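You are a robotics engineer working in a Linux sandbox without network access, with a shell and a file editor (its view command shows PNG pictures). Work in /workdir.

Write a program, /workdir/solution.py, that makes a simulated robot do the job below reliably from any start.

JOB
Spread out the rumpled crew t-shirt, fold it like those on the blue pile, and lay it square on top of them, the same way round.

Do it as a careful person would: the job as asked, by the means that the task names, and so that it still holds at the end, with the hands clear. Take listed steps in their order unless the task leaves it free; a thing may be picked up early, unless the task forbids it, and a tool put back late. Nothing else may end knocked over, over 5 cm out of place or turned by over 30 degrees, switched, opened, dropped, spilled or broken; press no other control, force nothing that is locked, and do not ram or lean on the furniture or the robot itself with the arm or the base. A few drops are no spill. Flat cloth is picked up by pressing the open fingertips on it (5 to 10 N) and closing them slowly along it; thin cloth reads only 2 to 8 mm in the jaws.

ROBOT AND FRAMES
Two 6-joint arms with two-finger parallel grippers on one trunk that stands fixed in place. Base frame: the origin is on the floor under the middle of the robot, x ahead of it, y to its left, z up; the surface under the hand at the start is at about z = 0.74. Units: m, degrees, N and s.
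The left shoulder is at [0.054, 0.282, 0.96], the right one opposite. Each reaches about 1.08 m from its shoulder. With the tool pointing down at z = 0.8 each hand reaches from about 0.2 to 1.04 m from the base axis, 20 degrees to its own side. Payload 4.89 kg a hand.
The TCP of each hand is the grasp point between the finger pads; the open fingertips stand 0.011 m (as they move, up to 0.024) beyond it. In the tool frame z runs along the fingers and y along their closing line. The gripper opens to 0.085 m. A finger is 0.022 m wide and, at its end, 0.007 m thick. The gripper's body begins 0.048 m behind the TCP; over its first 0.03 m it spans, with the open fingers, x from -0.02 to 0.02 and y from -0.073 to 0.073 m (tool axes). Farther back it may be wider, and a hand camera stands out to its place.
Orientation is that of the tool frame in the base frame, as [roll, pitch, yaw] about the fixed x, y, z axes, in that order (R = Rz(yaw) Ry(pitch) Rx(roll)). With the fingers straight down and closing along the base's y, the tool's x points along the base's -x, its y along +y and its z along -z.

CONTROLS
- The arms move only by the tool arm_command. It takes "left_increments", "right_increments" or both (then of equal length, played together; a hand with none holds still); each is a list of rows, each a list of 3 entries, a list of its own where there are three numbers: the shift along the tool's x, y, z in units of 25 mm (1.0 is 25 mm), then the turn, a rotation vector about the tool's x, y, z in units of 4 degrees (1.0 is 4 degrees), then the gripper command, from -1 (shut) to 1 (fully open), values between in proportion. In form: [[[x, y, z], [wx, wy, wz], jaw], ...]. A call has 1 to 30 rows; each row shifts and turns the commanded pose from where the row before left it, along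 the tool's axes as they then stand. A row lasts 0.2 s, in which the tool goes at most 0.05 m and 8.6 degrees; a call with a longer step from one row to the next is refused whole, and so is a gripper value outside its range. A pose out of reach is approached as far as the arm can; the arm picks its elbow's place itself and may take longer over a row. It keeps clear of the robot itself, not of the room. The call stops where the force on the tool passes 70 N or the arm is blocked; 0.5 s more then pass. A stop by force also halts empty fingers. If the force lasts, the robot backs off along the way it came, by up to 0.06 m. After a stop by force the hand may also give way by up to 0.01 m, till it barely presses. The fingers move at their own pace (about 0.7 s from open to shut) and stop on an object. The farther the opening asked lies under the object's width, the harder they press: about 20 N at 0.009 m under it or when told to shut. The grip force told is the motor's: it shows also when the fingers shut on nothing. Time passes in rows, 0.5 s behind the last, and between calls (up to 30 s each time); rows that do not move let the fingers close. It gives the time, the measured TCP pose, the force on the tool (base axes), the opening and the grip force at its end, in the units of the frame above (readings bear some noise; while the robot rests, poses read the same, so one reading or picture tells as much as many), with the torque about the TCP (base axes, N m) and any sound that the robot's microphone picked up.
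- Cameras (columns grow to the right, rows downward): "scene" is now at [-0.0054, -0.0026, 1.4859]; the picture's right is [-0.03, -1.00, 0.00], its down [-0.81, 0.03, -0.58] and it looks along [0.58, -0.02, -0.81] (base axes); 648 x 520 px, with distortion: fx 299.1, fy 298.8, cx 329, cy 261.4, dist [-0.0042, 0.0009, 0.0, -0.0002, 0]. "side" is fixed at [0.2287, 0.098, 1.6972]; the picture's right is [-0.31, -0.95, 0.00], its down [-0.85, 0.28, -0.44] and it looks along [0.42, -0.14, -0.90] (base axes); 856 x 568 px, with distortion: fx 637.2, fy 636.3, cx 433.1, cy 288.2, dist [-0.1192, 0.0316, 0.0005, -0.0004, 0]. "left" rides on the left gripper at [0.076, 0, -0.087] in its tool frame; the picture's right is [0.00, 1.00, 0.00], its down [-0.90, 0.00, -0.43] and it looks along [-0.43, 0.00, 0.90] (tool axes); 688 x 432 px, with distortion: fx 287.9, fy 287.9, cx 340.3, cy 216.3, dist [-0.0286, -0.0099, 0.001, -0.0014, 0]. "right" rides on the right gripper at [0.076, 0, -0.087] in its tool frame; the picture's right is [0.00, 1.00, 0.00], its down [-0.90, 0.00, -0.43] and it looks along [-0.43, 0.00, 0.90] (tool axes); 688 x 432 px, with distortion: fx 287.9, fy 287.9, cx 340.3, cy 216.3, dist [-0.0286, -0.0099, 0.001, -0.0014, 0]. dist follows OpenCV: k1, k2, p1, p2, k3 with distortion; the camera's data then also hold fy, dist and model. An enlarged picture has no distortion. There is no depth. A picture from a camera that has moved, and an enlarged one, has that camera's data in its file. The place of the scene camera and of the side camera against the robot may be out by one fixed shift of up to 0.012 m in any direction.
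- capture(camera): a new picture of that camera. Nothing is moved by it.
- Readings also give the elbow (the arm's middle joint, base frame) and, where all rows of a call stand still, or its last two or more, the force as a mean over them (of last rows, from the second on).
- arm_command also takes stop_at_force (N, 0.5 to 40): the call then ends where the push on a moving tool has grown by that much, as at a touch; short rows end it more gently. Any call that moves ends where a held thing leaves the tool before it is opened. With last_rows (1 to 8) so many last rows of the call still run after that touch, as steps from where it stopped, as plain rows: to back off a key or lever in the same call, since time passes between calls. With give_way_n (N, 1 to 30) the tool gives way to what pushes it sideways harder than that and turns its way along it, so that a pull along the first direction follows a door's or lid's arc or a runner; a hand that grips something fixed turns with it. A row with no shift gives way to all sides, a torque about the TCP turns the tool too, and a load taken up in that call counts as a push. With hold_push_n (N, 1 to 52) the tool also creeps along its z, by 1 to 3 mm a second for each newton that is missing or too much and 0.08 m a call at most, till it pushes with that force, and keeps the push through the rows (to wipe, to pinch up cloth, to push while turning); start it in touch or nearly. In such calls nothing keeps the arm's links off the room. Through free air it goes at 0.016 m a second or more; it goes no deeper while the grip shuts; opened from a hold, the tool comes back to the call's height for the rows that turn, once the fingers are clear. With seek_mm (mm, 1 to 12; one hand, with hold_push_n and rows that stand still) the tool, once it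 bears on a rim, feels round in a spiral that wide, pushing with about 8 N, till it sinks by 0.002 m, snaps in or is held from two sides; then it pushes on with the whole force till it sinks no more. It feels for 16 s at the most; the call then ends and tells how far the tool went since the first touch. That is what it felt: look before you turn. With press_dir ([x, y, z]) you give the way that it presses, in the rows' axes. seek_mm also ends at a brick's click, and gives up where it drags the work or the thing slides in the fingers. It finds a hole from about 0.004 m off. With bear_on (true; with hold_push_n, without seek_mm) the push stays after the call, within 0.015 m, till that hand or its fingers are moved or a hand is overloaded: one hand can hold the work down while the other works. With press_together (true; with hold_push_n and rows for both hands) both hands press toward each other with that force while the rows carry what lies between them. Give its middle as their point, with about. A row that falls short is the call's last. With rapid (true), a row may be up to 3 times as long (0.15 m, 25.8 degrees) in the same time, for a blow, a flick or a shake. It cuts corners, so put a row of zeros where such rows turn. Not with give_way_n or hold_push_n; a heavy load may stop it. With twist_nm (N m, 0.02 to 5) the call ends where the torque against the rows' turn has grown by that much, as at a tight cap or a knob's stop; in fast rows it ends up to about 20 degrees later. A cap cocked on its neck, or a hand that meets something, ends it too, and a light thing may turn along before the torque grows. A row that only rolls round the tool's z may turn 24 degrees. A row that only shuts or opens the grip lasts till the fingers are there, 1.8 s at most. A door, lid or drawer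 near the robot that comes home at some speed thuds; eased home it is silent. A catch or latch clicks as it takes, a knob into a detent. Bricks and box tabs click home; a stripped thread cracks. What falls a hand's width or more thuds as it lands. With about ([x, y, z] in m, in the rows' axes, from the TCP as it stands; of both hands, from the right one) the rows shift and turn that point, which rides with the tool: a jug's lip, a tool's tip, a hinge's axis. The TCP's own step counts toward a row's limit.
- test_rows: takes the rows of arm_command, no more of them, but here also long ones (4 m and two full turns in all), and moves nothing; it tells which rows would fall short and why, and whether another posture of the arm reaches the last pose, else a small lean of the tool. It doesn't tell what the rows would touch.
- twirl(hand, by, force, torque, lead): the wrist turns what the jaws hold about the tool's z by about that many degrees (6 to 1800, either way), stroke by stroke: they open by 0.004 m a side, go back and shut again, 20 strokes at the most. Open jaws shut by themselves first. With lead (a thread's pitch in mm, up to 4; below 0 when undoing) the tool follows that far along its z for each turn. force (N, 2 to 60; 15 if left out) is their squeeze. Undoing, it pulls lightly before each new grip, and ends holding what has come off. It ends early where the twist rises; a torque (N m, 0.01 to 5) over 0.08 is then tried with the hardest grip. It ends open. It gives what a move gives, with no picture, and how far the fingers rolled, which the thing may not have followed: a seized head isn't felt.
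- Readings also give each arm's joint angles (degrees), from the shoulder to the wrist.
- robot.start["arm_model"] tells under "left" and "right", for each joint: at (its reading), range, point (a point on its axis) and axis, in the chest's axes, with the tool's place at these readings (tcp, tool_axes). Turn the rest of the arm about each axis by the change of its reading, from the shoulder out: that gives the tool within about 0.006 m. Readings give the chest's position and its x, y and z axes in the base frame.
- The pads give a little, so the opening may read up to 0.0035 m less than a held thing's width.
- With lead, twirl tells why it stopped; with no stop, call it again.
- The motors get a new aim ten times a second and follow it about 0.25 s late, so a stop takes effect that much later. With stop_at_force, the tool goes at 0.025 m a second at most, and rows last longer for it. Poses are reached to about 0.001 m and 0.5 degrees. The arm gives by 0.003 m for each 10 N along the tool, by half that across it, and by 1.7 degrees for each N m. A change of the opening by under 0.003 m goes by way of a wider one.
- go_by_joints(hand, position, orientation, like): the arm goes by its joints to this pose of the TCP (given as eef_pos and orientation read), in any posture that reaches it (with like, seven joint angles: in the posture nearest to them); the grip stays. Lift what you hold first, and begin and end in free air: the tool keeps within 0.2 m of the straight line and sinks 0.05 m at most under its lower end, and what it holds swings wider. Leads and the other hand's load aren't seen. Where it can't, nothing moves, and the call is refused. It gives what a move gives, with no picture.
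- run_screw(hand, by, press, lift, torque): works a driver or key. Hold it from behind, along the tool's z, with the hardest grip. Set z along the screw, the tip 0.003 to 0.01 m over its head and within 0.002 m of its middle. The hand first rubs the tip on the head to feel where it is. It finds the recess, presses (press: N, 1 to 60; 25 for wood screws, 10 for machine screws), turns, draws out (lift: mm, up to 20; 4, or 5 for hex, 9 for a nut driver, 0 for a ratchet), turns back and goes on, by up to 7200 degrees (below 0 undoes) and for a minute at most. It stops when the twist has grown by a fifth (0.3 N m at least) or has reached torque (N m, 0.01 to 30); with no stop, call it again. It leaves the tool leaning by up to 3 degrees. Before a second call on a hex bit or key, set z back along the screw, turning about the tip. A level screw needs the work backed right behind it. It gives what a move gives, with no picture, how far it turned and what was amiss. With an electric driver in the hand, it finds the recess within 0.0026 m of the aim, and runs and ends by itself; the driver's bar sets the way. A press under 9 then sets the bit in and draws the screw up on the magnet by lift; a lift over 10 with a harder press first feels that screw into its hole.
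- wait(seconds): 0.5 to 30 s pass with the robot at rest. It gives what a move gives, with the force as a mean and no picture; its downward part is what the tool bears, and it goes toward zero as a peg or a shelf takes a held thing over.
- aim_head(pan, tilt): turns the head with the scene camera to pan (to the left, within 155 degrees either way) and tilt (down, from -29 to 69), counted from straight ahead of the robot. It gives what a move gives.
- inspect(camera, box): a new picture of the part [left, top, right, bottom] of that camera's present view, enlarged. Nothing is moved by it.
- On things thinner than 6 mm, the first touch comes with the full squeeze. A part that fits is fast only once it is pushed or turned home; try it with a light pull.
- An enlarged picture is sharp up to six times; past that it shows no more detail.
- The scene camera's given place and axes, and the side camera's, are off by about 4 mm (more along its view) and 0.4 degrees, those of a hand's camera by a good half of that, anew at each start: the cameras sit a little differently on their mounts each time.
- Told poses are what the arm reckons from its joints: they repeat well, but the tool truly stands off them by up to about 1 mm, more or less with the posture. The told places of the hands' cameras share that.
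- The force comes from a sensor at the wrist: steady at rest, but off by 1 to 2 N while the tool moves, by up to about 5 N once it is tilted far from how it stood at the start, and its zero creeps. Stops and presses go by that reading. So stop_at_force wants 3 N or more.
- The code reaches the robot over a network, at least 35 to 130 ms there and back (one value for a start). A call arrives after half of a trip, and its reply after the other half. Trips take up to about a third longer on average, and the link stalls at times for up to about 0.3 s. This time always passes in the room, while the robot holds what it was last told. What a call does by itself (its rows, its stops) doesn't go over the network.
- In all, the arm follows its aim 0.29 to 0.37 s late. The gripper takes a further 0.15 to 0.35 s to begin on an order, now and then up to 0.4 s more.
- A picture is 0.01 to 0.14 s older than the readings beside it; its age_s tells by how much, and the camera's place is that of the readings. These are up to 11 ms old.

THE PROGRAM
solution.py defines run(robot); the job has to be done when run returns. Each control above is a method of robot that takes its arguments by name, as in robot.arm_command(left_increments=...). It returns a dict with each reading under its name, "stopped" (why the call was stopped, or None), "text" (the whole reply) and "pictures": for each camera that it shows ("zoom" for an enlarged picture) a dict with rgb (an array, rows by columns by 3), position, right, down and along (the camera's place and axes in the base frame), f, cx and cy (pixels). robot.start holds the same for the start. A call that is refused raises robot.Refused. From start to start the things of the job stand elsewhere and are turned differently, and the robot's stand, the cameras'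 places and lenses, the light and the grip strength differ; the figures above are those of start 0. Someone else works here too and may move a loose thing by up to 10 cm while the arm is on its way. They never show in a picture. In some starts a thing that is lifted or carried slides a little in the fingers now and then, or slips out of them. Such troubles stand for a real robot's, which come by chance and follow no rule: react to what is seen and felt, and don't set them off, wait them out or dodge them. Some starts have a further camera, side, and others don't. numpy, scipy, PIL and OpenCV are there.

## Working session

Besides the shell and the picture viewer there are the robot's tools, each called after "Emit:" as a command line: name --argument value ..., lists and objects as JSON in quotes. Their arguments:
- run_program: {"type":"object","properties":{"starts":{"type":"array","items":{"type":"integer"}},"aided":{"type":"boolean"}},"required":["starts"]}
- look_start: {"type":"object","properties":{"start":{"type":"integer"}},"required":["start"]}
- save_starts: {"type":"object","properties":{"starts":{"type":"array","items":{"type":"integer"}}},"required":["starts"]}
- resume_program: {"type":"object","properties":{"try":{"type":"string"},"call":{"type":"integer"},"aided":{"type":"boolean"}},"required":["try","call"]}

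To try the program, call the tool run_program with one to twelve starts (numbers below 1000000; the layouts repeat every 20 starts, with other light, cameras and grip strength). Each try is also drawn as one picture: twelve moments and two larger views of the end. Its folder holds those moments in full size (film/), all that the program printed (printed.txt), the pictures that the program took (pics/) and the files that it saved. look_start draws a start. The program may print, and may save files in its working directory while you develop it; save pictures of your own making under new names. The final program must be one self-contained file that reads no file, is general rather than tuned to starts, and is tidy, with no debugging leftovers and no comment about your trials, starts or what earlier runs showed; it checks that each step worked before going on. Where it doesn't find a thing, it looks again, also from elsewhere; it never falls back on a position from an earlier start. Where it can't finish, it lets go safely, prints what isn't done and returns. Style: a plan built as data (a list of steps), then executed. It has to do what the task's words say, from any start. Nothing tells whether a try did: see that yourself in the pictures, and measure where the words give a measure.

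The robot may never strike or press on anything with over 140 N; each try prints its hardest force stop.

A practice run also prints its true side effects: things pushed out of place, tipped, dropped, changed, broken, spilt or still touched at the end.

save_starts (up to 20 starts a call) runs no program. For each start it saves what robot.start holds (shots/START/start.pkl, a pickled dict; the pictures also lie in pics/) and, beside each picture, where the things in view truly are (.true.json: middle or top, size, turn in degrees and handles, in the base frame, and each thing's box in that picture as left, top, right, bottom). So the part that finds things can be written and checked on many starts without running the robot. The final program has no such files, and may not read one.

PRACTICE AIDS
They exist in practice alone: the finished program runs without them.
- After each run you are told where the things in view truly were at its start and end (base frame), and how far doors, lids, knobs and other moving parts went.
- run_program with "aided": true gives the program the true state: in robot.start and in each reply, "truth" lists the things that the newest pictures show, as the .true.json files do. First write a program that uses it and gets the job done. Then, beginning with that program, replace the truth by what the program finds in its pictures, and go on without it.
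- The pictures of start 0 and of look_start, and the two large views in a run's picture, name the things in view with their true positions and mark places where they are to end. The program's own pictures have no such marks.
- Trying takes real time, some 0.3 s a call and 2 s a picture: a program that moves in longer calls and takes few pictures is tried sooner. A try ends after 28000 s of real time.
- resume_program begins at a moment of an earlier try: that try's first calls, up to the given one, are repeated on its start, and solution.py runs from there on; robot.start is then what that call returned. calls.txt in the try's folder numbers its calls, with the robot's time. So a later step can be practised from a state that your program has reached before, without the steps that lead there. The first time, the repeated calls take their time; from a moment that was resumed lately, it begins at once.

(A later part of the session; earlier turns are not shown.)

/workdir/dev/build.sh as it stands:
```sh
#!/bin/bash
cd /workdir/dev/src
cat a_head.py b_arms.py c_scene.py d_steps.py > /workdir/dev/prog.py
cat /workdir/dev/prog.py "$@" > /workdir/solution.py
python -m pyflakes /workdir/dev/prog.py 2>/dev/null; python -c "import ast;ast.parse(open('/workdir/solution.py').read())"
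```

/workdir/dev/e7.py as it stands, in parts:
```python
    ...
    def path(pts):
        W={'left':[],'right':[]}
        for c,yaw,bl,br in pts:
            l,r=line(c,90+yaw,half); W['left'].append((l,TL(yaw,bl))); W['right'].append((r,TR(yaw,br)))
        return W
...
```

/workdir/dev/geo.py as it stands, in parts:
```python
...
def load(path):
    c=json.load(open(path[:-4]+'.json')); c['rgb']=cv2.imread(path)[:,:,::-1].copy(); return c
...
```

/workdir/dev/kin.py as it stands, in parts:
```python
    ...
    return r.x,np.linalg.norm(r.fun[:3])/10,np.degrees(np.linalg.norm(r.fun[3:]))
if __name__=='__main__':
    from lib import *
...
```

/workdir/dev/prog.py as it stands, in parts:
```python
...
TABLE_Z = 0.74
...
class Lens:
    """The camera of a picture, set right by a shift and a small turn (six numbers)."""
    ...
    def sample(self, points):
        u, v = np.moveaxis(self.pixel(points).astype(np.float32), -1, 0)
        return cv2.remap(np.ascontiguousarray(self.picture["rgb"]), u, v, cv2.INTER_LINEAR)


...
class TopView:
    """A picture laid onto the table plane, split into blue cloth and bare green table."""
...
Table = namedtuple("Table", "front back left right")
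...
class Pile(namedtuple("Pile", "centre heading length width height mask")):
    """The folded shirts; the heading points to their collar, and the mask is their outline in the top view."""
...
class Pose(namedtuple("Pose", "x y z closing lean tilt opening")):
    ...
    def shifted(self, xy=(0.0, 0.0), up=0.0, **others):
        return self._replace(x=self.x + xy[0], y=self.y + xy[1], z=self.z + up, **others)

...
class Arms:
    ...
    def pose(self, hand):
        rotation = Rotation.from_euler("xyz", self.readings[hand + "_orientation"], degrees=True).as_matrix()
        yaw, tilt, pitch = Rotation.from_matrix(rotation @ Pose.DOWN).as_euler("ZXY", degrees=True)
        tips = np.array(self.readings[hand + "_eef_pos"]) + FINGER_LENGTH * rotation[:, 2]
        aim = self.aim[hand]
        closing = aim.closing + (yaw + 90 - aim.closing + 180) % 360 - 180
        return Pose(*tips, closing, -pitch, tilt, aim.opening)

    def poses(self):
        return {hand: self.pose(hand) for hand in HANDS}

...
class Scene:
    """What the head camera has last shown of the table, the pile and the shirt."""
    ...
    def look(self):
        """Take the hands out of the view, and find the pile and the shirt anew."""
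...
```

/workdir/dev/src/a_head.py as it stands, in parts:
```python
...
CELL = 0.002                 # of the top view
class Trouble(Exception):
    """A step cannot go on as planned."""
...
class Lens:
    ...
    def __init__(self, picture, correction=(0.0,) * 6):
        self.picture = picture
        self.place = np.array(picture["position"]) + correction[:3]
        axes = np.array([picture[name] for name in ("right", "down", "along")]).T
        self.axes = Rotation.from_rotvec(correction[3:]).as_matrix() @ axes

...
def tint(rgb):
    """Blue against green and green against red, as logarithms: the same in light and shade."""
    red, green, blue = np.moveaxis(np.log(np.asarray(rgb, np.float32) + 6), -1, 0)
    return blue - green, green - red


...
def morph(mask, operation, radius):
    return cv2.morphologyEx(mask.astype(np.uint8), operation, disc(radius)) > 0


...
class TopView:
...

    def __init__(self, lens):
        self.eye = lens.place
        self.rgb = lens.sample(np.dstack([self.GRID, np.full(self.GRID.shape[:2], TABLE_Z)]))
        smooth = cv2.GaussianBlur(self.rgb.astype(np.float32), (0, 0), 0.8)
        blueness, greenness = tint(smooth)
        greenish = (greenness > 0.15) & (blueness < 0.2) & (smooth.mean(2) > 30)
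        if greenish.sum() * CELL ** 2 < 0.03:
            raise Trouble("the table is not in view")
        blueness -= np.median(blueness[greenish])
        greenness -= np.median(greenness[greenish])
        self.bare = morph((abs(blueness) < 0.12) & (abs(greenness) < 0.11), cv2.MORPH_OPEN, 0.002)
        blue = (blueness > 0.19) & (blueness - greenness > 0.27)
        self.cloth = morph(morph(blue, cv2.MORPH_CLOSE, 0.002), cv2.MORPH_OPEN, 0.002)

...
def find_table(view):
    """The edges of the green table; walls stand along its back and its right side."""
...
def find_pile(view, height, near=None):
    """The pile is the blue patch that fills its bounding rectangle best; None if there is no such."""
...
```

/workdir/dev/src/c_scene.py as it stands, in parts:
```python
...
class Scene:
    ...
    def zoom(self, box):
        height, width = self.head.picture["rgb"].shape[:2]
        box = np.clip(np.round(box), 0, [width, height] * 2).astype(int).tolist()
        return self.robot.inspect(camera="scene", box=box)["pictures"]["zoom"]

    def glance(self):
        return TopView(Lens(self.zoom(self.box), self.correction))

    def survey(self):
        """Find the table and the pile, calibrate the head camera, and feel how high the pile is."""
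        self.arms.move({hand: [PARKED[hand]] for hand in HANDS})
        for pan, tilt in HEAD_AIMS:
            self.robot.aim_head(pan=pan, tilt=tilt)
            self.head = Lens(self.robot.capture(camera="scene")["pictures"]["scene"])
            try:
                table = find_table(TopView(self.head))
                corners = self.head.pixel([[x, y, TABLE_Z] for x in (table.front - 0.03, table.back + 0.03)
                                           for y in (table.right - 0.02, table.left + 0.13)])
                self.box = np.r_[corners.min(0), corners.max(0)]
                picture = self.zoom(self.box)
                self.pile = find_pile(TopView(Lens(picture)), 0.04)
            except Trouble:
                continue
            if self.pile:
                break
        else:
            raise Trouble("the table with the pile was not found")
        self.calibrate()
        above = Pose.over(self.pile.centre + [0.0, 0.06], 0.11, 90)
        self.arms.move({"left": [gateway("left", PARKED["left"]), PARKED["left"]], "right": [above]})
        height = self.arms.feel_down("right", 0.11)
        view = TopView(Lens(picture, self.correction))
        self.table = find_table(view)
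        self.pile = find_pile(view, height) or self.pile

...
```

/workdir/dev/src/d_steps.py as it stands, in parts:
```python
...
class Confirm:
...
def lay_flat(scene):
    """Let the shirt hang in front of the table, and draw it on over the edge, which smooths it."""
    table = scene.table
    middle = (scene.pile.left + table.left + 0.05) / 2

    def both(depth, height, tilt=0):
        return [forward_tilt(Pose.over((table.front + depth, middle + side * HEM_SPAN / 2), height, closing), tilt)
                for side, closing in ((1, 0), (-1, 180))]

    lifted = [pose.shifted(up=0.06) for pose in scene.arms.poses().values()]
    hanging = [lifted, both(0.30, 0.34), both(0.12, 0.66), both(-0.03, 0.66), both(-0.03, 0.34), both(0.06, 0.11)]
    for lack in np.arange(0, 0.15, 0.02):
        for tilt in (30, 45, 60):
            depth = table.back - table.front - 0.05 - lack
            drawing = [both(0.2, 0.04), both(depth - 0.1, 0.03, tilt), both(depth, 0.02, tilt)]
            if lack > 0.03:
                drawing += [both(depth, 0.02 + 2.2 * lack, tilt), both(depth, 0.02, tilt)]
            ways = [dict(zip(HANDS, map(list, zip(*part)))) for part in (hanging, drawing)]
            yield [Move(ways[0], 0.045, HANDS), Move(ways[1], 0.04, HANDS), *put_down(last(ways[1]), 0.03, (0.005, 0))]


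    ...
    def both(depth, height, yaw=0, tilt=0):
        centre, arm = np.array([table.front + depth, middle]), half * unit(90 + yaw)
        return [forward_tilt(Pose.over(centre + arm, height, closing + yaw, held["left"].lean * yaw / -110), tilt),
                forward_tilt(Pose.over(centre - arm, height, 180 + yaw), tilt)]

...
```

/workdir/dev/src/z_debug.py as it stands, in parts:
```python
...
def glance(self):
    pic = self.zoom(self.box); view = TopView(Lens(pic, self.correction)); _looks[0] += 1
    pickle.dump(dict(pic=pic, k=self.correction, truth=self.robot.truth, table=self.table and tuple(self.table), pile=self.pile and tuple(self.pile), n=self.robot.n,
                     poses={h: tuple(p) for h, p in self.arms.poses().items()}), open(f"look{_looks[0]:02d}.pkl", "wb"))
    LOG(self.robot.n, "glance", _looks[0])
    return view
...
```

Emit:
run_program --starts '[0,1,3,4,7,8,10,12,13,14,15,18]' --aided true

```text
start 0: the program ran to its end; ended at 75 s after 51 calls; force stops 0; side effects: none; picture: runs/015_start0/film.png
truly, at the start (base frame, m): blue t-shirt middle [0.482, 0.02, 0.754], its own corners (two of the hem, then the upper outer ends) [[0.736, -0.156, 0.746], [0.694, 0.237, 0.741], [0.343, 0.274, 0.746], [0.363, -0.187, 0.745]], the middle of its top edge [0.363, 0.033, 0.776], 44% lying open; folded blue t-shirt middle [0.532, -0.419, 0.769], turned -89.0 degrees; folded blue t-shirt middle [0.549, -0.414, 0.749], turned -91.0 degrees; white wiping cloth middle [0.554, 0.527, 0.758], its own corners [[0.595, 0.443, 0.741], [0.518, 0.48, 0.741], [0.507, 0.527, 0.741], [0.59, 0.657, 0.741]], 30% lying open
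truly, at the end (base frame, m): blue t-shirt middle [0.639, 0.072, 0.744], its own corners (two of the hem, then the upper outer ends) [[0.971, -0.14, 0.742], [0.966, 0.302, 0.741], [0.438, 0.332, 0.75], [0.449, -0.202, 0.748]], the middle of its top edge [0.323, 0.074, 0.743], 86% lying open; folded blue t-shirt middle [0.532, -0.419, 0.769], turned -89.0 degrees; folded blue t-shirt middle [0.549, -0.414, 0.749], turned -91.0 degrees; white wiping cloth middle [0.554, 0.527, 0.758], its own corners [[0.595, 0.443, 0.741], [0.518, 0.48, 0.741], [0.507, 0.527, 0.741], [0.59, 0.657, 0.741]], 30% lying open
not done: fold the first side
EXC Trouble("the shirt is out of the arms' reach")

start 1: the program ran to its end; ended at 79 s after 51 calls; force stops 0; side effects: none; picture: runs/015_start1/film.png
truly, at the start (base frame, m): blue t-shirt middle [0.559, 0.045, 0.754], its own corners (two of the hem, then the upper outer ends) [[0.768, -0.182, 0.746], [0.813, 0.21, 0.741], [0.477, 0.322, 0.746], [0.396, -0.132, 0.745]], the middle of its top edge [0.445, 0.083, 0.776], 44% lying open; folded blue t-shirt middle [0.532, -0.419, 0.769], turned -89.0 degrees; folded blue t-shirt middle [0.549, -0.414, 0.749], turned -91.0 degrees; white wiping cloth middle [0.554, 0.527, 0.758], its own corners [[0.595, 0.443, 0.741], [0.518, 0.48, 0.741], [0.507, 0.528, 0.741], [0.589, 0.658, 0.741]], 30% lying open
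truly, at the end (base frame, m): blue t-shirt middle [0.632, 0.069, 0.744], its own corners (two of the hem, then the upper outer ends) [[0.975, -0.145, 0.742], [0.959, 0.299, 0.741], [0.425, 0.336, 0.742], [0.438, -0.193, 0.742]], the middle of its top edge [0.316, 0.068, 0.742], 87% lying open; folded blue t-shirt middle [0.532, -0.419, 0.769], turned -89.0 degrees; folded blue t-shirt middle [0.549, -0.414, 0.749], turned -91.0 degrees; white wiping cloth middle [0.554, 0.527, 0.758], its own corners [[0.595, 0.443, 0.741], [0.518, 0.48, 0.741], [0.507, 0.528, 0.741], [0.589, 0.658, 0.741]], 30% lying open
not done: fold the first side
EXC Trouble("the shirt is out of the arms' reach")

start 3: the program ran to its end; ended at 33 s after 47 calls; force stops 0; side effects: crew tee is still touched; picture: runs/015_start3/film.png
truly, at the start (base frame, m): blue t-shirt middle [0.692, 0.03, 0.754], its own corners (two of the hem, then the upper outer ends) [[0.943, -0.148, 0.746], [0.906, 0.244, 0.741], [0.555, 0.285, 0.746], [0.57, -0.176, 0.745]], the middle of its top edge [0.573, 0.044, 0.776], 44% lying open; folded blue t-shirt middle [0.732, -0.419, 0.769], turned -89.0 degrees; folded blue t-shirt middle [0.749, -0.414, 0.749], turned -91.0 degrees
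truly, at the end (base frame, m): blue t-shirt middle [0.695, 0.031, 0.754], its own corners (two of the hem, then the upper outer ends) [[0.93, -0.145, 0.746], [0.914, 0.245, 0.741], [0.555, 0.285, 0.746], [0.57, -0.176, 0.745]], the middle of its top edge [0.573, 0.044, 0.776], 45% lying open; white wiping cloth middle [0.754, 0.527, 0.758], its own corners [[0.795, 0.443, 0.741], [0.718, 0.48, 0.741], [0.707, 0.528, 0.741], [0.789, 0.658, 0.741]], 30% lying open; folded blue t-shirt middle [0.749, -0.414, 0.749], turned -91.0 degrees; folded blue t-shirt middle [0.732, -0.419, 0.769], turned -89.0 degrees
EXC Trouble("the shirt is out of the arms' reach")

start 4: the program ran to its end; ended at 82 s after 51 calls; force stops 0; side effects: none; picture: runs/015_start4/film.png
truly, at the start (base frame, m): blue t-shirt middle [0.535, 0.015, 0.754], its own corners (two of the hem, then the upper outer ends) [[0.784, -0.167, 0.746], [0.753, 0.227, 0.741], [0.402, 0.272, 0.746], [0.41, -0.19, 0.745]], the middle of its top edge [0.416, 0.031, 0.776], 44% lying open; folded blue t-shirt middle [0.532, -0.419, 0.769], turned -89.0 degrees; folded blue t-shirt middle [0.549, -0.414, 0.749], turned -91.0 degrees; white wiping cloth middle [0.554, 0.527, 0.758], its own corners [[0.595, 0.443, 0.741], [0.518, 0.48, 0.741], [0.507, 0.527, 0.741], [0.59, 0.657, 0.741]], 30% lying open
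truly, at the end (base frame, m): blue t-shirt middle [0.631, 0.072, 0.744], its own corners (two of the hem, then the upper outer ends) [[0.952, -0.141, 0.744], [0.962, 0.305, 0.741], [0.427, 0.339, 0.749], [0.434, -0.196, 0.744]], the middle of its top edge [0.314, 0.07, 0.743], 87% lying open; folded blue t-shirt middle [0.532, -0.419, 0.769], turned -89.0 degrees; folded blue t-shirt middle [0.549, -0.414, 0.749], turned -91.0 degrees; white wiping cloth middle [0.554, 0.527, 0.758], its own corners [[0.595, 0.443, 0.741], [0.518, 0.48, 0.741], [0.507, 0.527, 0.741], [0.59, 0.657, 0.741]], 30% lying open
not done: fold the first side
EXC Trouble("the shirt is out of the arms' reach")

start 7: the program ran to its end; ended at 30 s after 47 calls; force stops 0; side effects: crew tee is still touched; picture: runs/015_start7/film.png
truly, at the start (base frame, m): blue t-shirt middle [0.631, 0.059, 0.754], its own corners (two of the hem, then the upper outer ends) [[0.848, -0.161, 0.746], [0.88, 0.232, 0.741], [0.54, 0.334, 0.746], [0.474, -0.123, 0.745]], the middle of its top edge [0.517, 0.094, 0.776], 44% lying open; folded blue t-shirt middle [0.632, -0.419, 0.769], turned -89.0 degrees; folded blue t-shirt middle [0.649, -0.414, 0.749], turned -91.0 degrees; white wiping cloth middle [0.654, 0.527, 0.758], its own corners [[0.695, 0.443, 0.741], [0.618, 0.48, 0.741], [0.607, 0.527, 0.741], [0.69, 0.657, 0.741]], 30% lying open
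truly, at the end (base frame, m): blue t-shirt middle [0.634, 0.059, 0.754], its own corners (two of the hem, then the upper outer ends) [[0.831, -0.159, 0.742], [0.887, 0.232, 0.741], [0.54, 0.334, 0.746], [0.474, -0.123, 0.745]], the middle of its top edge [0.517, 0.094, 0.776], 46% lying open; folded blue t-shirt middle [0.649, -0.414, 0.749], turned -91.0 degrees; folded blue t-shirt middle [0.632, -0.419, 0.769], turned -89.0 degrees; white wiping cloth middle [0.654, 0.527, 0.758], its own corners [[0.695, 0.443, 0.741], [0.618, 0.48, 0.741], [0.607, 0.527, 0.741], [0.69, 0.657, 0.741]], 30% lying open
EXC Trouble("the shirt is out of the arms' reach")

start 8: the program ran to its end; ended at 29 s after 47 calls; force stops 0; side effects: crew tee is still touched; picture: runs/015_start8/film.png
truly, at the start (base frame, m): blue t-shirt middle [0.629, -0.023, 0.754], its own corners (two of the hem, then the upper outer ends) [[0.879, -0.206, 0.746], [0.846, 0.188, 0.741], [0.496, 0.234, 0.746], [0.504, -0.227, 0.745]], the middle of its top edge [0.511, -0.008, 0.776], 44% lying open; folded blue t-shirt middle [0.632, -0.419, 0.769], turned -89.0 degrees; folded blue t-shirt middle [0.649, -0.414, 0.749], turned -91.0 degrees; white wiping cloth middle [0.654, 0.527, 0.758], its own corners [[0.695, 0.443, 0.741], [0.618, 0.48, 0.741], [0.607, 0.528, 0.741], [0.689, 0.658, 0.741]], 30% lying open
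truly, at the end (base frame, m): blue t-shirt middle [0.632, -0.023, 0.754], its own corners (two of the hem, then the upper outer ends) [[0.861, -0.205, 0.742], [0.854, 0.189, 0.742], [0.496, 0.234, 0.746], [0.504, -0.227, 0.745]], the middle of its top edge [0.511, -0.008, 0.776], 45% lying open; folded blue t-shirt middle [0.649, -0.414, 0.749], turned -91.0 degrees; folded blue t-shirt middle [0.632, -0.419, 0.769], turned -89.0 degrees; white wiping cloth middle [0.654, 0.527, 0.758], its own corners [[0.695, 0.443, 0.741], [0.618, 0.48, 0.741], [0.607, 0.528, 0.741], [0.689, 0.658, 0.741]], 30% lying open
EXC Trouble("the shirt is out of the arms' reach")

start 10: the program ran to its end; ended at 79 s after 51 calls; force stops 0; side effects: none; picture: runs/015_start10/film.png
truly, at the start (base frame, m): blue t-shirt middle [0.555, 0.019, 0.754], its own corners (two of the hem, then the upper outer ends) [[0.825, -0.131, 0.746], [0.744, 0.256, 0.741], [0.39, 0.257, 0.746], [0.456, -0.2, 0.745]], the middle of its top edge [0.435, 0.02, 0.776], 44% lying open; folded blue t-shirt middle [0.532, -0.419, 0.769], turned -89.0 degrees; folded blue t-shirt middle [0.549, -0.414, 0.749], turned -91.0 degrees; white wiping cloth middle [0.554, 0.527, 0.758], its own corners [[0.595, 0.443, 0.741], [0.518, 0.48, 0.741], [0.507, 0.528, 0.741], [0.589, 0.658, 0.741]], 30% lying open
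truly, at the end (base frame, m): blue t-shirt middle [0.629, 0.074, 0.744], its own corners (two of the hem, then the upper outer ends) [[0.969, -0.137, 0.742], [0.962, 0.307, 0.741], [0.424, 0.34, 0.749], [0.431, -0.191, 0.743]], the middle of its top edge [0.312, 0.073, 0.742], 87% lying open; folded blue t-shirt middle [0.532, -0.419, 0.769], turned -89.0 degrees; folded blue t-shirt middle [0.549, -0.414, 0.749], turned -91.0 degrees; white wiping cloth middle [0.554, 0.527, 0.758], its own corners [[0.595, 0.443, 0.741], [0.518, 0.48, 0.741], [0.507, 0.528, 0.741], [0.589, 0.658, 0.741]], 30% lying open
not done: fold the first side
EXC Trouble("the shirt is out of the arms' reach")

start 12: the program ran to its end; ended at 151 s after 85 calls; force stops 0; side effects: none; picture: runs/015_start12/film.png
truly, at the start (base frame, m): blue t-shirt middle [0.579, -0.073, 0.754], its own corners (two of the hem, then the upper outer ends) [[0.829, -0.256, 0.746], [0.796, 0.138, 0.741], [0.447, 0.183, 0.746], [0.454, -0.277, 0.745]], the middle of its top edge [0.461, -0.058, 0.776], 44% lying open; folded blue t-shirt middle [0.582, -0.469, 0.769], turned -89.0 degrees; folded blue t-shirt middle [0.599, -0.464, 0.749], turned -91.0 degrees
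truly, at the end (base frame, m): blue t-shirt middle [0.729, 0.017, 0.746], its own corners (two of the hem, then the upper outer ends) [[0.699, 0.372, 0.75], [0.781, 0.317, 0.752], [0.685, -0.161, 0.745], [0.793, -0.151, 0.771]], the middle of its top edge [0.716, -0.29, 0.742], 53% lying open; white wiping cloth middle [0.604, 0.477, 0.758], its own corners [[0.645, 0.393, 0.741], [0.568, 0.43, 0.741], [0.557, 0.477, 0.741], [0.64, 0.607, 0.741]], 30% lying open; folded blue t-shirt middle [0.582, -0.469, 0.769], turned -89.0 degrees; folded blue t-shirt middle [0.599, -0.464, 0.749], turned -91.0 degrees; orange wiping cloth middle [0.365, 0.504, 0.755], its own corners [[0.321, 0.383, 0.75], [0.359, 0.461, 0.741], [0.43, 0.607, 0.741], [0.46, 0.485, 0.741]], 32% lying open
not done: fold the hem up
EXC Trouble("the shirt is out of the arms' reach")

start 13: the program ran to its end; ended at 77 s after 51 calls; force stops 0; side effects: none; picture: runs/015_start13/film.png
truly, at the start (base frame, m): blue t-shirt middle [0.529, -0.073, 0.754], its own corners (two of the hem, then the upper outer ends) [[0.779, -0.256, 0.746], [0.746, 0.138, 0.741], [0.396, 0.184, 0.746], [0.404, -0.277, 0.745]], the middle of its top edge [0.411, -0.058, 0.776], 44% lying open; folded blue t-shirt middle [0.532, -0.469, 0.769], turned -89.0 degrees; folded blue t-shirt middle [0.549, -0.464, 0.749], turned -91.0 degrees; white wiping cloth middle [0.554, 0.477, 0.758], its own corners [[0.595, 0.393, 0.741], [0.518, 0.43, 0.741], [0.507, 0.478, 0.741], [0.589, 0.608, 0.741]], 30% lying open
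truly, at the end (base frame, m): blue t-shirt middle [0.631, 0.019, 0.744], its own corners (two of the hem, then the upper outer ends) [[0.975, -0.189, 0.742], [0.96, 0.253, 0.741], [0.426, 0.294, 0.748], [0.431, -0.249, 0.744]], the middle of its top edge [0.314, 0.017, 0.742], 89% lying open; white wiping cloth middle [0.554, 0.477, 0.758], its own corners [[0.595, 0.393, 0.741], [0.518, 0.43, 0.741], [0.507, 0.478, 0.741], [0.589, 0.608, 0.741]], 30% lying open; folded blue t-shirt middle [0.532, -0.469, 0.769], turned -89.0 degrees; folded blue t-shirt middle [0.549, -0.464, 0.749], turned -91.0 degrees
not done: fold the first side
EXC Trouble("the shirt is out of the arms' reach")

start 14: the program ran to its end; ended at 156 s after 85 calls; force stops 0; side effects: none; picture: runs/015_start14/film.png
truly, at the start (base frame, m): blue t-shirt middle [0.55, 0.037, 0.754], its own corners (two of the hem, then the upper outer ends) [[0.838, -0.071, 0.746], [0.702, 0.299, 0.741], [0.353, 0.249, 0.746], [0.484, -0.194, 0.745]], the middle of its top edge [0.431, 0.021, 0.776], 44% lying open; folded blue t-shirt middle [0.532, -0.419, 0.769], turned -89.0 degrees; folded blue t-shirt middle [0.549, -0.414, 0.749], turned -91.0 degrees
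truly, at the end (base frame, m): blue t-shirt middle [0.676, 0.065, 0.746], its own corners (two of the hem, then the upper outer ends) [[0.647, 0.411, 0.762], [0.746, 0.41, 0.743], [0.632, -0.115, 0.745], [0.75, -0.106, 0.762]], the middle of its top edge [0.666, -0.242, 0.742], 53% lying open; folded blue t-shirt middle [0.532, -0.419, 0.769], turned -89.0 degrees; folded blue t-shirt middle [0.549, -0.414, 0.749], turned -91.0 degrees; white wiping cloth middle [0.554, 0.527, 0.758], its own corners [[0.595, 0.443, 0.741], [0.518, 0.48, 0.741], [0.507, 0.527, 0.741], [0.59, 0.657, 0.741]], 30% lying open
not done: fold the hem up
EXC Trouble("the shirt is out of the arms' reach")

start 15: the program ran to its end; ended at 79 s after 51 calls; force stops 0; side effects: none; picture: runs/015_start15/film.png
truly, at the start (base frame, m): blue t-shirt middle [0.627, 0.008, 0.754], its own corners (two of the hem, then the upper outer ends) [[0.874, -0.176, 0.746], [0.846, 0.217, 0.741], [0.495, 0.266, 0.747], [0.5, -0.196, 0.745]], the middle of its top edge [0.508, 0.025, 0.776], 44% lying open; folded blue t-shirt middle [0.582, -0.419, 0.769], turned -89.0 degrees; folded blue t-shirt middle [0.599, -0.414, 0.749], turned -91.0 degrees; white wiping cloth middle [0.604, 0.527, 0.758], its own corners [[0.645, 0.443, 0.741], [0.568, 0.48, 0.741], [0.557, 0.527, 0.741], [0.64, 0.657, 0.741]], 30% lying open
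truly, at the end (base frame, m): blue t-shirt middle [0.682, 0.065, 0.744], its own corners (two of the hem, then the upper outer ends) [[1.018, -0.147, 0.741], [1.009, 0.301, 0.741], [0.478, 0.336, 0.748], [0.503, -0.245, 0.749]], the middle of its top edge [0.362, 0.067, 0.742], 88% lying open; folded blue t-shirt middle [0.582, -0.419, 0.769], turned -89.0 degrees; folded blue t-shirt middle [0.599, -0.414, 0.749], turned -91.0 degrees; white wiping cloth middle [0.604, 0.527, 0.758], its own corners [[0.645, 0.443, 0.741], [0.568, 0.48, 0.741], [0.557, 0.527, 0.741], [0.64, 0.657, 0.741]], 30% lying open; orange wiping cloth middle [0.365, 0.554, 0.755], its own corners [[0.321, 0.433, 0.75], [0.359, 0.511, 0.741], [0.43, 0.657, 0.741], [0.46, 0.535, 0.741]], 32% lying open
not done: fold the first side
EXC Trouble("the shirt is out of the arms' reach")

start 18: the program ran to its end; ended at 74 s after 51 calls; force stops 0; side effects: none; picture: runs/015_start18/film.png
truly, at the start (base frame, m): blue t-shirt middle [0.553, -0.003, 0.754], its own corners (two of the hem, then the upper outer ends) [[0.815, -0.167, 0.746], [0.756, 0.223, 0.741], [0.403, 0.244, 0.746], [0.443, -0.216, 0.745]], the middle of its top edge [0.434, 0.005, 0.776], 44% lying open; folded blue t-shirt middle [0.532, -0.469, 0.769], turned -89.0 degrees; folded blue t-shirt middle [0.549, -0.464, 0.749], turned -91.0 degrees; white wiping cloth middle [0.554, 0.477, 0.758], its own corners [[0.595, 0.393, 0.741], [0.518, 0.43, 0.741], [0.507, 0.477, 0.741], [0.59, 0.607, 0.741]], 30% lying open
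truly, at the end (base frame, m): blue t-shirt middle [0.63, 0.026, 0.744], its own corners (two of the hem, then the upper outer ends) [[0.957, -0.188, 0.742], [0.961, 0.257, 0.741], [0.428, 0.305, 0.745], [0.439, -0.253, 0.743]], the middle of its top edge [0.314, 0.027, 0.742], 87% lying open; white wiping cloth middle [0.554, 0.477, 0.758], its own corners [[0.595, 0.393, 0.741], [0.518, 0.43, 0.741], [0.507, 0.477, 0.741], [0.59, 0.607, 0.741]], 30% lying open; folded blue t-shirt middle [0.532, -0.469, 0.769], turned -89.0 degrees; folded blue t-shirt middle [0.549, -0.464, 0.749], turned -91.0 degrees
not done: fold the first side
EXC Trouble("the shirt is out of the arms' reach")
```

```bash
cd /workdir; cut -c1-260 runs/015_start0/log.txt | head -62; echo; grep test: runs/015_start7/log.txt | cut -c1-300 | sed -n '1p;2p;3p;12p;23p;24p'
```

```text
1 [1.8|3] n=5 L [0.62  0.42  1.104] F=[-0.3  0.   0. ] w=0.0 R [ 0.6   -0.36   1.103] F=[0.  0.2 0.4] w=0.0 
5 [5.4|10] n=7 L [0.475 0.253 0.881] F=[ 0.1  0.2 -0.2] w=0.0 R [ 0.473 -0.252  0.883] F=[ 0.2 -0.5  0. ] w=0.0 
8 [7.8|17] n=8 L [0.801 0.25  0.883] F=[-0.2 -0.3  0.1] w=0.0 R [ 0.801 -0.251  0.883] F=[-0.4 -0.2  0.2] w=0.0 
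11 [10.7|25] n=10 L [0.618 0.42  1.102] F=[-0.1  0.3  0. ] w=0.0 R [ 0.533 -0.372  0.873] F=[ 0.1 -0.2  0.2] w=0.0 
12 [14.6|31] n=6 L [0.618 0.42  1.102] F=[-0.2  0.3  0. ] w=0.0 R [ 0.532 -0.372  0.801] F=[-0.5  0.   1.9] w=0.0 stopped in row 5 (right hand): the force on the tool changed by as much as was asked; the commanded pose now lies on the row's line, as far along 
13 [17.1|36] n=9 L [0.618 0.42  1.102] F=[-0.1  0.   0. ] w=0.0 R [ 0.6   -0.36   1.103] F=[-0.1 -0.2 -0.5] w=0.0 
14 glance 1
== grip_hem from call 14
16 [20.6|41] n=13 L [0.694 0.218 0.838] F=[-0.2  0.3  0.5] w=45.3 R [ 0.713 -0.143  0.838] F=[ 0.1 -0.1 -0.3] w=44.7 
17 glance 2
18 [21.9|50] n=2 L [0.694 0.219 0.774] F=[-0.5  0.2  0.3] w=45.3 R [ 0.714 -0.143  0.774] F=[-0.1  0.   0.2] w=44.7 
19 [23.6|77] n=5 L [0.693 0.219 0.764] F=[ 0.1 -0.1  2.5] w=45.3 R [ 0.714 -0.143  0.764] F=[-0.4  0.1  4.6] w=45.3 
20 [25.9|126] n=2 L [0.694 0.219 0.766] F=[-1.5  0.1  6.9] w=4.5 R [ 0.714 -0.142  0.767] F=[-1.3 -0.1  6.5] w=5.7 
21 glance 3
== lay_flat from call 21
23 [32.8|314] n=30 L [0.273 0.286 1.103] F=[-0.3 -0.3 -0.3] w=4.5 R [ 0.271 -0.126  1.102] F=[ 0.   0.3 -0.3] w=5.1 
24 [34.8|360] n=6 L [0.36  0.285 0.873] F=[-0.7  0.  -0.3] w=4.5 R [ 0.361 -0.126  0.873] F=[ 0.1 -0.1 -0.5] w=5.1 
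25 [38.7|465] n=16 L [0.933 0.283 0.78 ] F=[-1.8  1.4  0. ] w=4.5 R [ 0.933 -0.125  0.779] F=[-1.3  0.8 -0.6] w=5.1 
26 [40.2|489] n=1 L [0.933 0.283 0.78 ] F=[-1.4  1.4  0.8] w=30.3 R [ 0.933 -0.125  0.779] F=[-0.9  0.8 -0.3] w=30.0 
27 [41.7|509] n=4 L [0.938 0.285 0.88 ] F=[-1.4  1.4  0. ] w=30.3 R [ 0.937 -0.126  0.879] F=[-1.2  1.  -1.1] w=30.0 
28 [45.6|513] n=15 L [0.621 0.421 1.105] F=[-0.5 -0.1 -0.1] w=0.0 R [ 0.6   -0.36   1.103] F=[-0.1 -0.3  0.2] w=0.0 
29 glance 4
== grip_first_crease from call 29
31 [49.9|521] n=17 L [0.822 0.42  0.922] F=[-0.5  0.8  0.5] w=40.5 R [0.379 0.235 0.841] F=[0.1 0.  0.2] w=40.5 
32 glance 5
33 [51.0|524] n=1 L [0.822 0.42  0.922] F=[-1.1  0.7  0.3] w=40.5 R [0.379 0.235 0.84 ] F=[0.1 0.2 0.6] w=40.5 
34 [55.1|530] n=17 L [0.619 0.421 1.102] F=[-0.3 -0.1 -0.1] w=0.0 R [ 0.601 -0.359  1.103] F=[ 0.2  0.2 -0.2] w=0.0 
35 glance 6
== grip_first_crease from call 35
37 [59.4|536] n=17 L [0.82  0.421 0.922] F=[-0.8  0.6  0.3] w=40.8 R [0.379 0.234 0.838] F=[ 0.1 -0.1  0.1] w=39.9 
38 glance 7
39 [60.5|540] n=1 L [0.82  0.421 0.922] F=[-1.1  0.5  0.1] w=40.8 R [0.379 0.234 0.838] F=[0.  0.1 0.2] w=39.9 
40 [64.6|544] n=17 L [0.619 0.419 1.102] F=[-0.6  0.1 -0.1] w=0.0 R [ 0.596 -0.361  1.105] F=[ 0.  -0.4 -0.5] w=0.0 
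41 glance 8
== grip_first_crease from call 41
43 [68.9|552] n=17 L [0.82  0.42  0.921] F=[-0.9  0.7  0.1] w=40.5 R [0.379 0.234 0.838] F=[ 0.1 -0.2  0. ] w=39.9 
44 glance 9
45 [70.0|555] n=1 L [0.82  0.42  0.921] F=[-0.7  0.6 -0.3] w=40.5 R [0.38  0.233 0.838] F=[-0.3 -0.1  0.1] w=39.9 
46 [74.1|560] n=17 L [0.619 0.419 1.103] F=[-0.6  0.  -0.3] w=0.0 R [ 0.601 -0.359  1.104] F=[0.  0.  0.1] w=0.0 
47 glance 10
48 glance 11
== fold_second_side from call 48
49    test: left hand would fall short: row 17, 18 (row 17: joint 3 at its end (1 is at the shoulder); short by 0.03 m and 0.0 degrees; no clear posture reaches the last pose from here; it does with the tool turned by [0.0, -30.0, 0.0] degrees about the base a
Traceback (most recent call last):
  File "solution.py", line 917, in run
    _run(spy)
    ~~~~^^^^^
  File "solution.py", line 860, in run
    carry_out(stage, scene)
    ~~~~~~~~~^^^^^^^^^^^^^^
  File "solution.py", line 912, in carry_out
    return _carry(stage, scene)
  File "solution.py", line 849, in carry_out
    raise Trouble("the shirt is out of the arms' reach")
<run_path>.Trouble: the shirt is out of the arms' reach


22    test: right hand would fall short: row 3 (row 3: joint 3 at its end (1 is at the shoulder); short by 0.011 m and 0.0 degrees; another posture of the arm reaches the last pose)
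23    test: right hand would fall short: row 3 (row 3: joint 3 at its end (1 is at the shoulder); short by 0.011 m and 0.0 degrees; another posture of the arm reaches the last pose)
24    test: right hand would fall short: row 3 (row 3: joint 3 at its end (1 is at the shoulder); short by 0.011 m and 0.0 degrees; another posture of the arm reaches the last pose)
33    test: right hand would fall short: row 3 (row 3: joint 3 at its end (1 is at the shoulder); short by 0.011 m and 0.0 degrees; another posture of the arm reaches the last pose)
44    test: right hand would fall short: row 3 (row 3: joint 3 at its end (1 is at the shoulder); short by 0.011 m and 0.0 degrees; another posture of the arm reaches the last pose)
45    test: right hand would fall short: row 3 (row 3: joint 3 at its end (1 is at the shoulder); short by 0.011 m and 0.0 degrees; another posture of the arm reaches the last pose)
```

View /workdir/runs/015_start14/film.png

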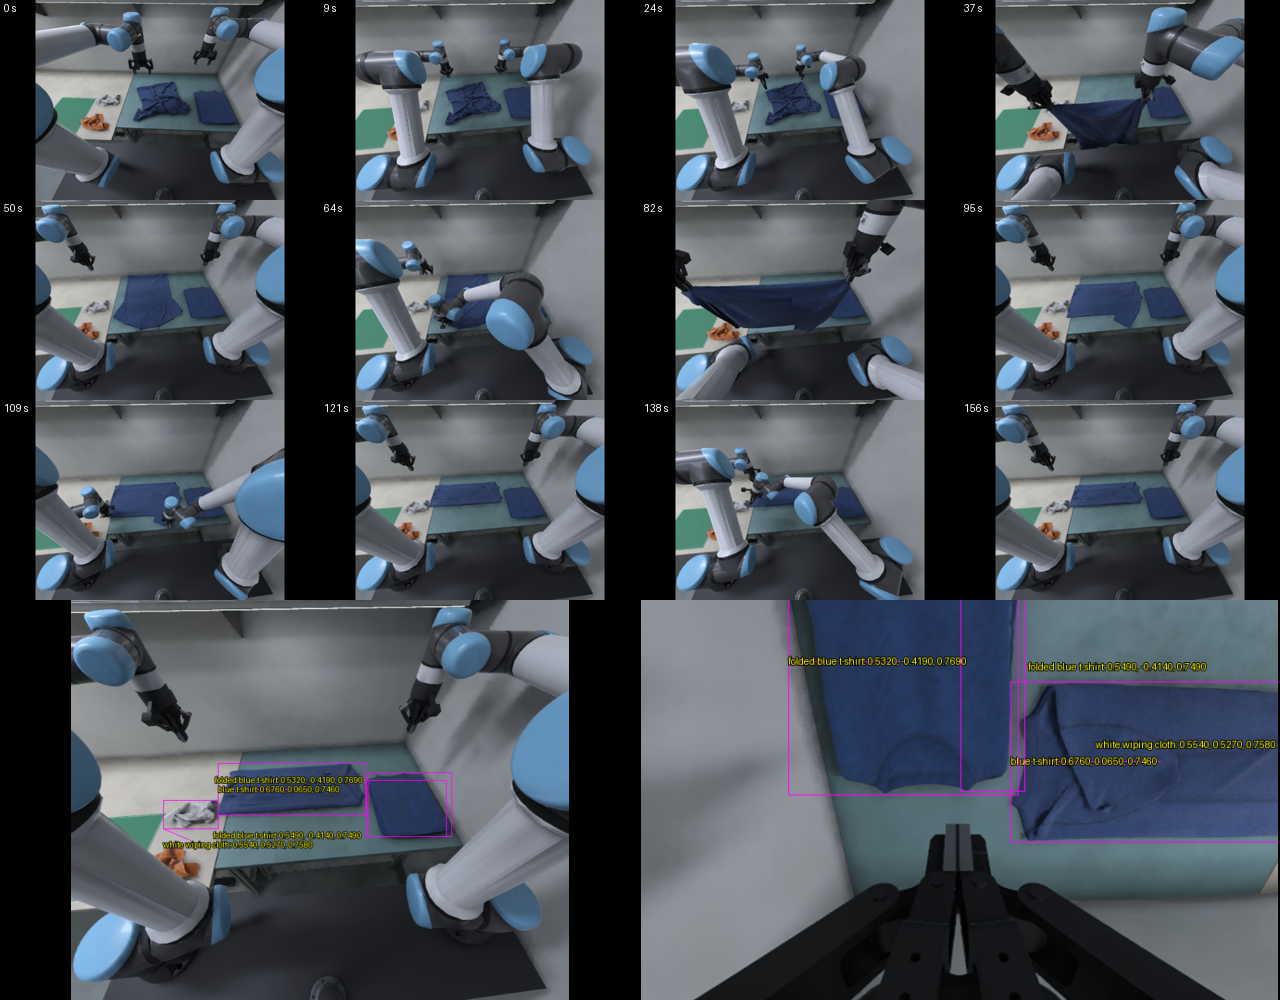

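```bash
cd /workdir/dev; cat > looks.py <<'E'
import sys,pickle,glob; sys.path.insert(0,'/workdir/dev')
from prog import *
np.set_printoptions(precision=3,suppress=True,linewidth=220)
def get(run,start,n): return pickle.load(open(f'/workdir/runs/{run:03d}_start{start}/look{n:02d}.pkl','rb'))
def truth(d,name='blue t-shirt'):
    t=d['truth']; t=t['things'] if isinstance(t,dict) else t
    return [x for x in t or [] if x['name']==name]
def topimg(d,res=0.002,z=TABLE_Z,box=None,gain=1.4,marks=()):
    f,b,l,r=d['table']; x0,x1,y0,y1=box or (f-0.05,b+0.03,r-0.01,l+0.1)
    X,Y=np.meshgrid(np.arange(x1,x0,-res),np.arange(y1,y0,-res),indexing='ij')
    im=cv2.convertScaleAbs(Lens(d['pic'],d['k']).sample(np.dstack([X,Y,X*0+z]))[:,:,::-1].copy(),alpha=gain)
    for p in marks: cv2.circle(im,(int((y1-p[1])/res),int((x1-p[0])/res)),3,(0,0,255),-1)
    return im
def sheet(ims,cols,out='/workdir/v/a.png'):
    h=max(i.shape[0] for i in ims); w=max(i.shape[1] for i in ims)
    ims=[np.pad(i,((0,h-i.shape[0]),(0,w-i.shape[1]),(0,0))) for i in ims]; ims+=[ims[0]*0]*(-len(ims)%cols)
    cv2.imwrite(out,np.vstack([np.hstack(ims[k:k+cols]) for k in range(0,len(ims),cols)]))
def label(im,t): cv2.putText(im,str(t),(4,16),0,0.55,(0,0,255),2); return im
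def scene_of(d):
    sc=Scene(None,None); sc.correction=d['k']; sc.table=Table(*d['table']); sc.pile=Pile(*d['pile']); sc.park=lambda:None
    sc.glance=lambda:TopView(Lens(d['pic'],d['k'])); sc.look(); return sc
if __name__=='__main__':
    run=int(sys.argv[1]); cols=int(sys.argv[2]); res=float(sys.argv[3]); ims=[]
    for a in sys.argv[4:]:
        s,ns=a.split(':')
        for n in ns.split(','): ims.append(label(topimg(get(run,int(s),int(n)),res),f'{s}:{n}'))
    sheet(ims,cols)
E
cat > /tmp/t5.py <<'E'
import sys; sys.path.insert(0,'/workdir/dev')
from looks import *
ims=[]
for s,n in ((0,5),(14,11),(1,5)):
    d=get(15,s,n); v=TopView(Lens(d['pic'],d['k']))
    a=v.rgb[::-1,::-1,::-1].copy(); b=a.copy(); b[v.bare[::-1,::-1]]=(0,255,0); b[v.cloth[::-1,::-1]]=(255,0,0)
    ims+=[a[140:560,80:680],b[140:560,80:680]]
sheet(ims,2)
E
python /tmp/t5.py
```

```text
(no output)
```

View /workdir/v/a.png

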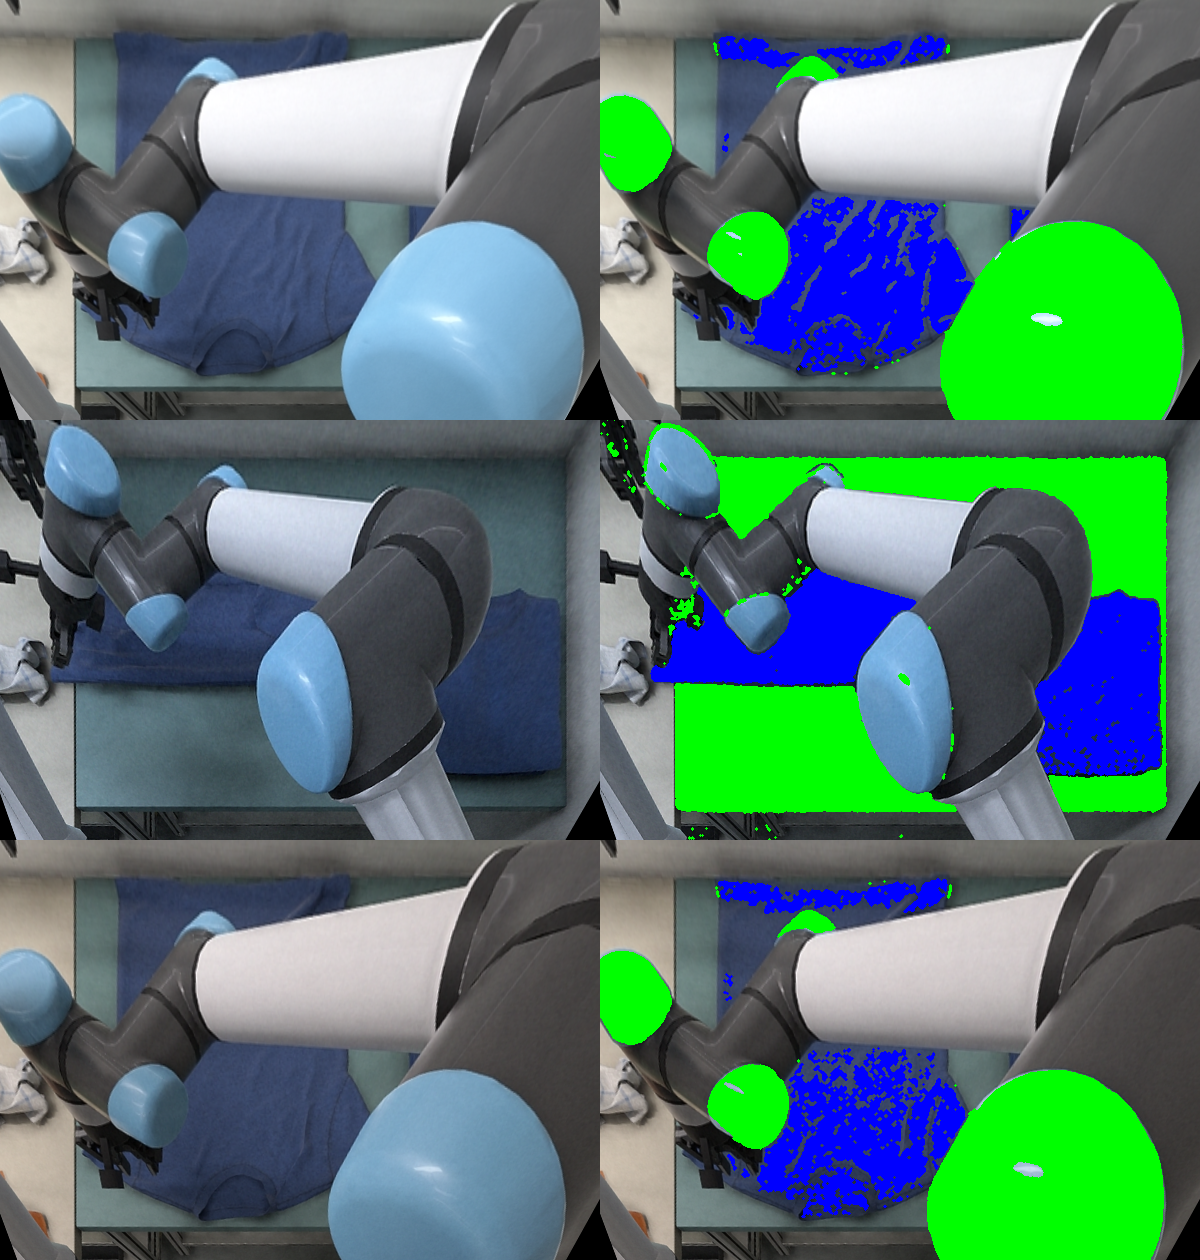

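```bash
cd /workdir/dev/src; python - <<'E'
s=open('a_head.py').read()
old=s[s.index('    def __init__(self, lens):\n        self.eye'):s.index('        blue = (blueness > 0.19)')]
new='''    def __init__(self, lens, green=None):
        """The table's own green is taken from this picture unless it is given."""
        self.eye = lens.place
        rgb = lens.sample(np.dstack([self.GRID, np.full(self.GRID.shape[:2], TABLE_Z)]))
        smooth = cv2.GaussianBlur(rgb.astype(np.float32), (0, 0), 0.8)
        blueness, greenness = tint(smooth)
        brightness = smooth.mean(2)
        if green is None:
            greenish = (greenness > 0.15) & (blueness < 0.2) & (brightness > 30)
            if greenish.sum() * CELL ** 2 < 0.03:
                raise Trouble("the table is not in view")
            green = [np.median(channel[greenish]) for channel in (blueness, greenness, brightness)]
        self.green = green
        blueness, greenness = blueness - green[0], greenness - green[1]
        bare = (abs(blueness) < 0.12) & (abs(greenness) < 0.11) & (brightness > 0.45 * green[2])
        self.bare = morph(bare, cv2.MORPH_OPEN, 0.002)
'''
s=s.replace(old,new); open('a_head.py','w').write(s)
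s=open('c_scene.py').read()
s=s.replace("return TopView(Lens(self.zoom(self.box), self.correction))","return TopView(Lens(self.zoom(self.box), self.correction), self.view.green)")
s=s.replace("""        view = TopView(Lens(picture, self.correction))
        self.table = find_table(view)
        self.pile = find_pile(view, height) or self.pile""","""        self.view = TopView(Lens(picture, self.correction))
        self.table = find_table(self.view)
        self.pile = find_pile(self.view, height) or self.pile""")
open('c_scene.py','w').write(s)
s=open('z_debug.py').read()
s=s.replace("view = TopView(Lens(pic, self.correction));","view = TopView(Lens(pic, self.correction), self.view.green);")
open('z_debug.py','w').write(s)
s=open('d_steps.py').read()
s=s.replace("both(0.30, 0.34), both(0.12, 0.66), both(-0.03, 0.66), both(-0.03, 0.34), both(0.06, 0.11)]","both(0.30, 0.34), both(min(0.12, 0.46 - table.front), 0.66), both(off, 0.66), both(off, 0.34),\n               both(0.06, 0.11)]")
s=s.replace("    lifted = [pose.shifted(up=0.06) for pose in scene.arms.poses().values()]\n","    lifted = [pose.shifted(up=0.06) for pose in scene.arms.poses().values()]\n    off = min(-0.03, 0.44 - table.front)\n")
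open('d_steps.py','w').write(s)
E
../build.sh z_debug.py; cd ..; cat > /tmp/t5.py <<'E'
import sys; sys.path.insert(0,'/workdir/dev')
from looks import *
for s in (0,1,4,10,12,13,14,15,18):
    out=[]; sc=None
    for f in sorted(glob.glob(f'/workdir/runs/015_start{s}/look*.pkl')):
        d=pickle.load(open(f,'rb'))
        if abs(d['poses']['right'][2]-1.08)<0.01: sc=scene_of(d); out.append('|'); continue
        v=TopView(Lens(d['pic'],d['k']),sc.view.green); u=v.bare&sc.mask
        for p in d['poses'].values(): u&=np.linalg.norm(TopView.GRID-p[:2],axis=-1)>0.09
        out.append('%d/%d'%(u.sum()*0.04,morph(u,cv2.MORPH_OPEN,0.004).sum()*0.04))
    print(s,*out)
E
python /tmp/t5.py; python looks.py 15 4 0.0028 0:4 1:4 4:4 10:4 13:4 15:4 18:4 12:4 12:7 12:10 14:7 14:10
```

```text
0 | 0/0 0/0 | 6/1 | 7/0 | 7/0 | |
1 | 0/0 0/0 | 5/0 | 4/0 | 4/0 | |
4 | 0/0 0/0 | 6/0 | 5/0 | 6/0 | |
10 | 0/0 0/0 | 115/104 | 104/92 | 108/96 | |
12 | 0/0 0/0 | 7/2 7/0 | 0/0 23/0 | 9/2 | 8/3 | 8/2 | |
13 | 0/0 0/0 | 28/18 | 25/15 | 25/15 | |
14 | 0/0 0/0 | 7/0 7/0 | 1/0 25/0 | 8/3 | 9/3 | 9/3 | |
15 | 0/0 0/0 | 11/4 | 11/4 | 12/4 | |
18 | 0/0 0/0 | 13/5 | 15/7 | 15/4 | |
```

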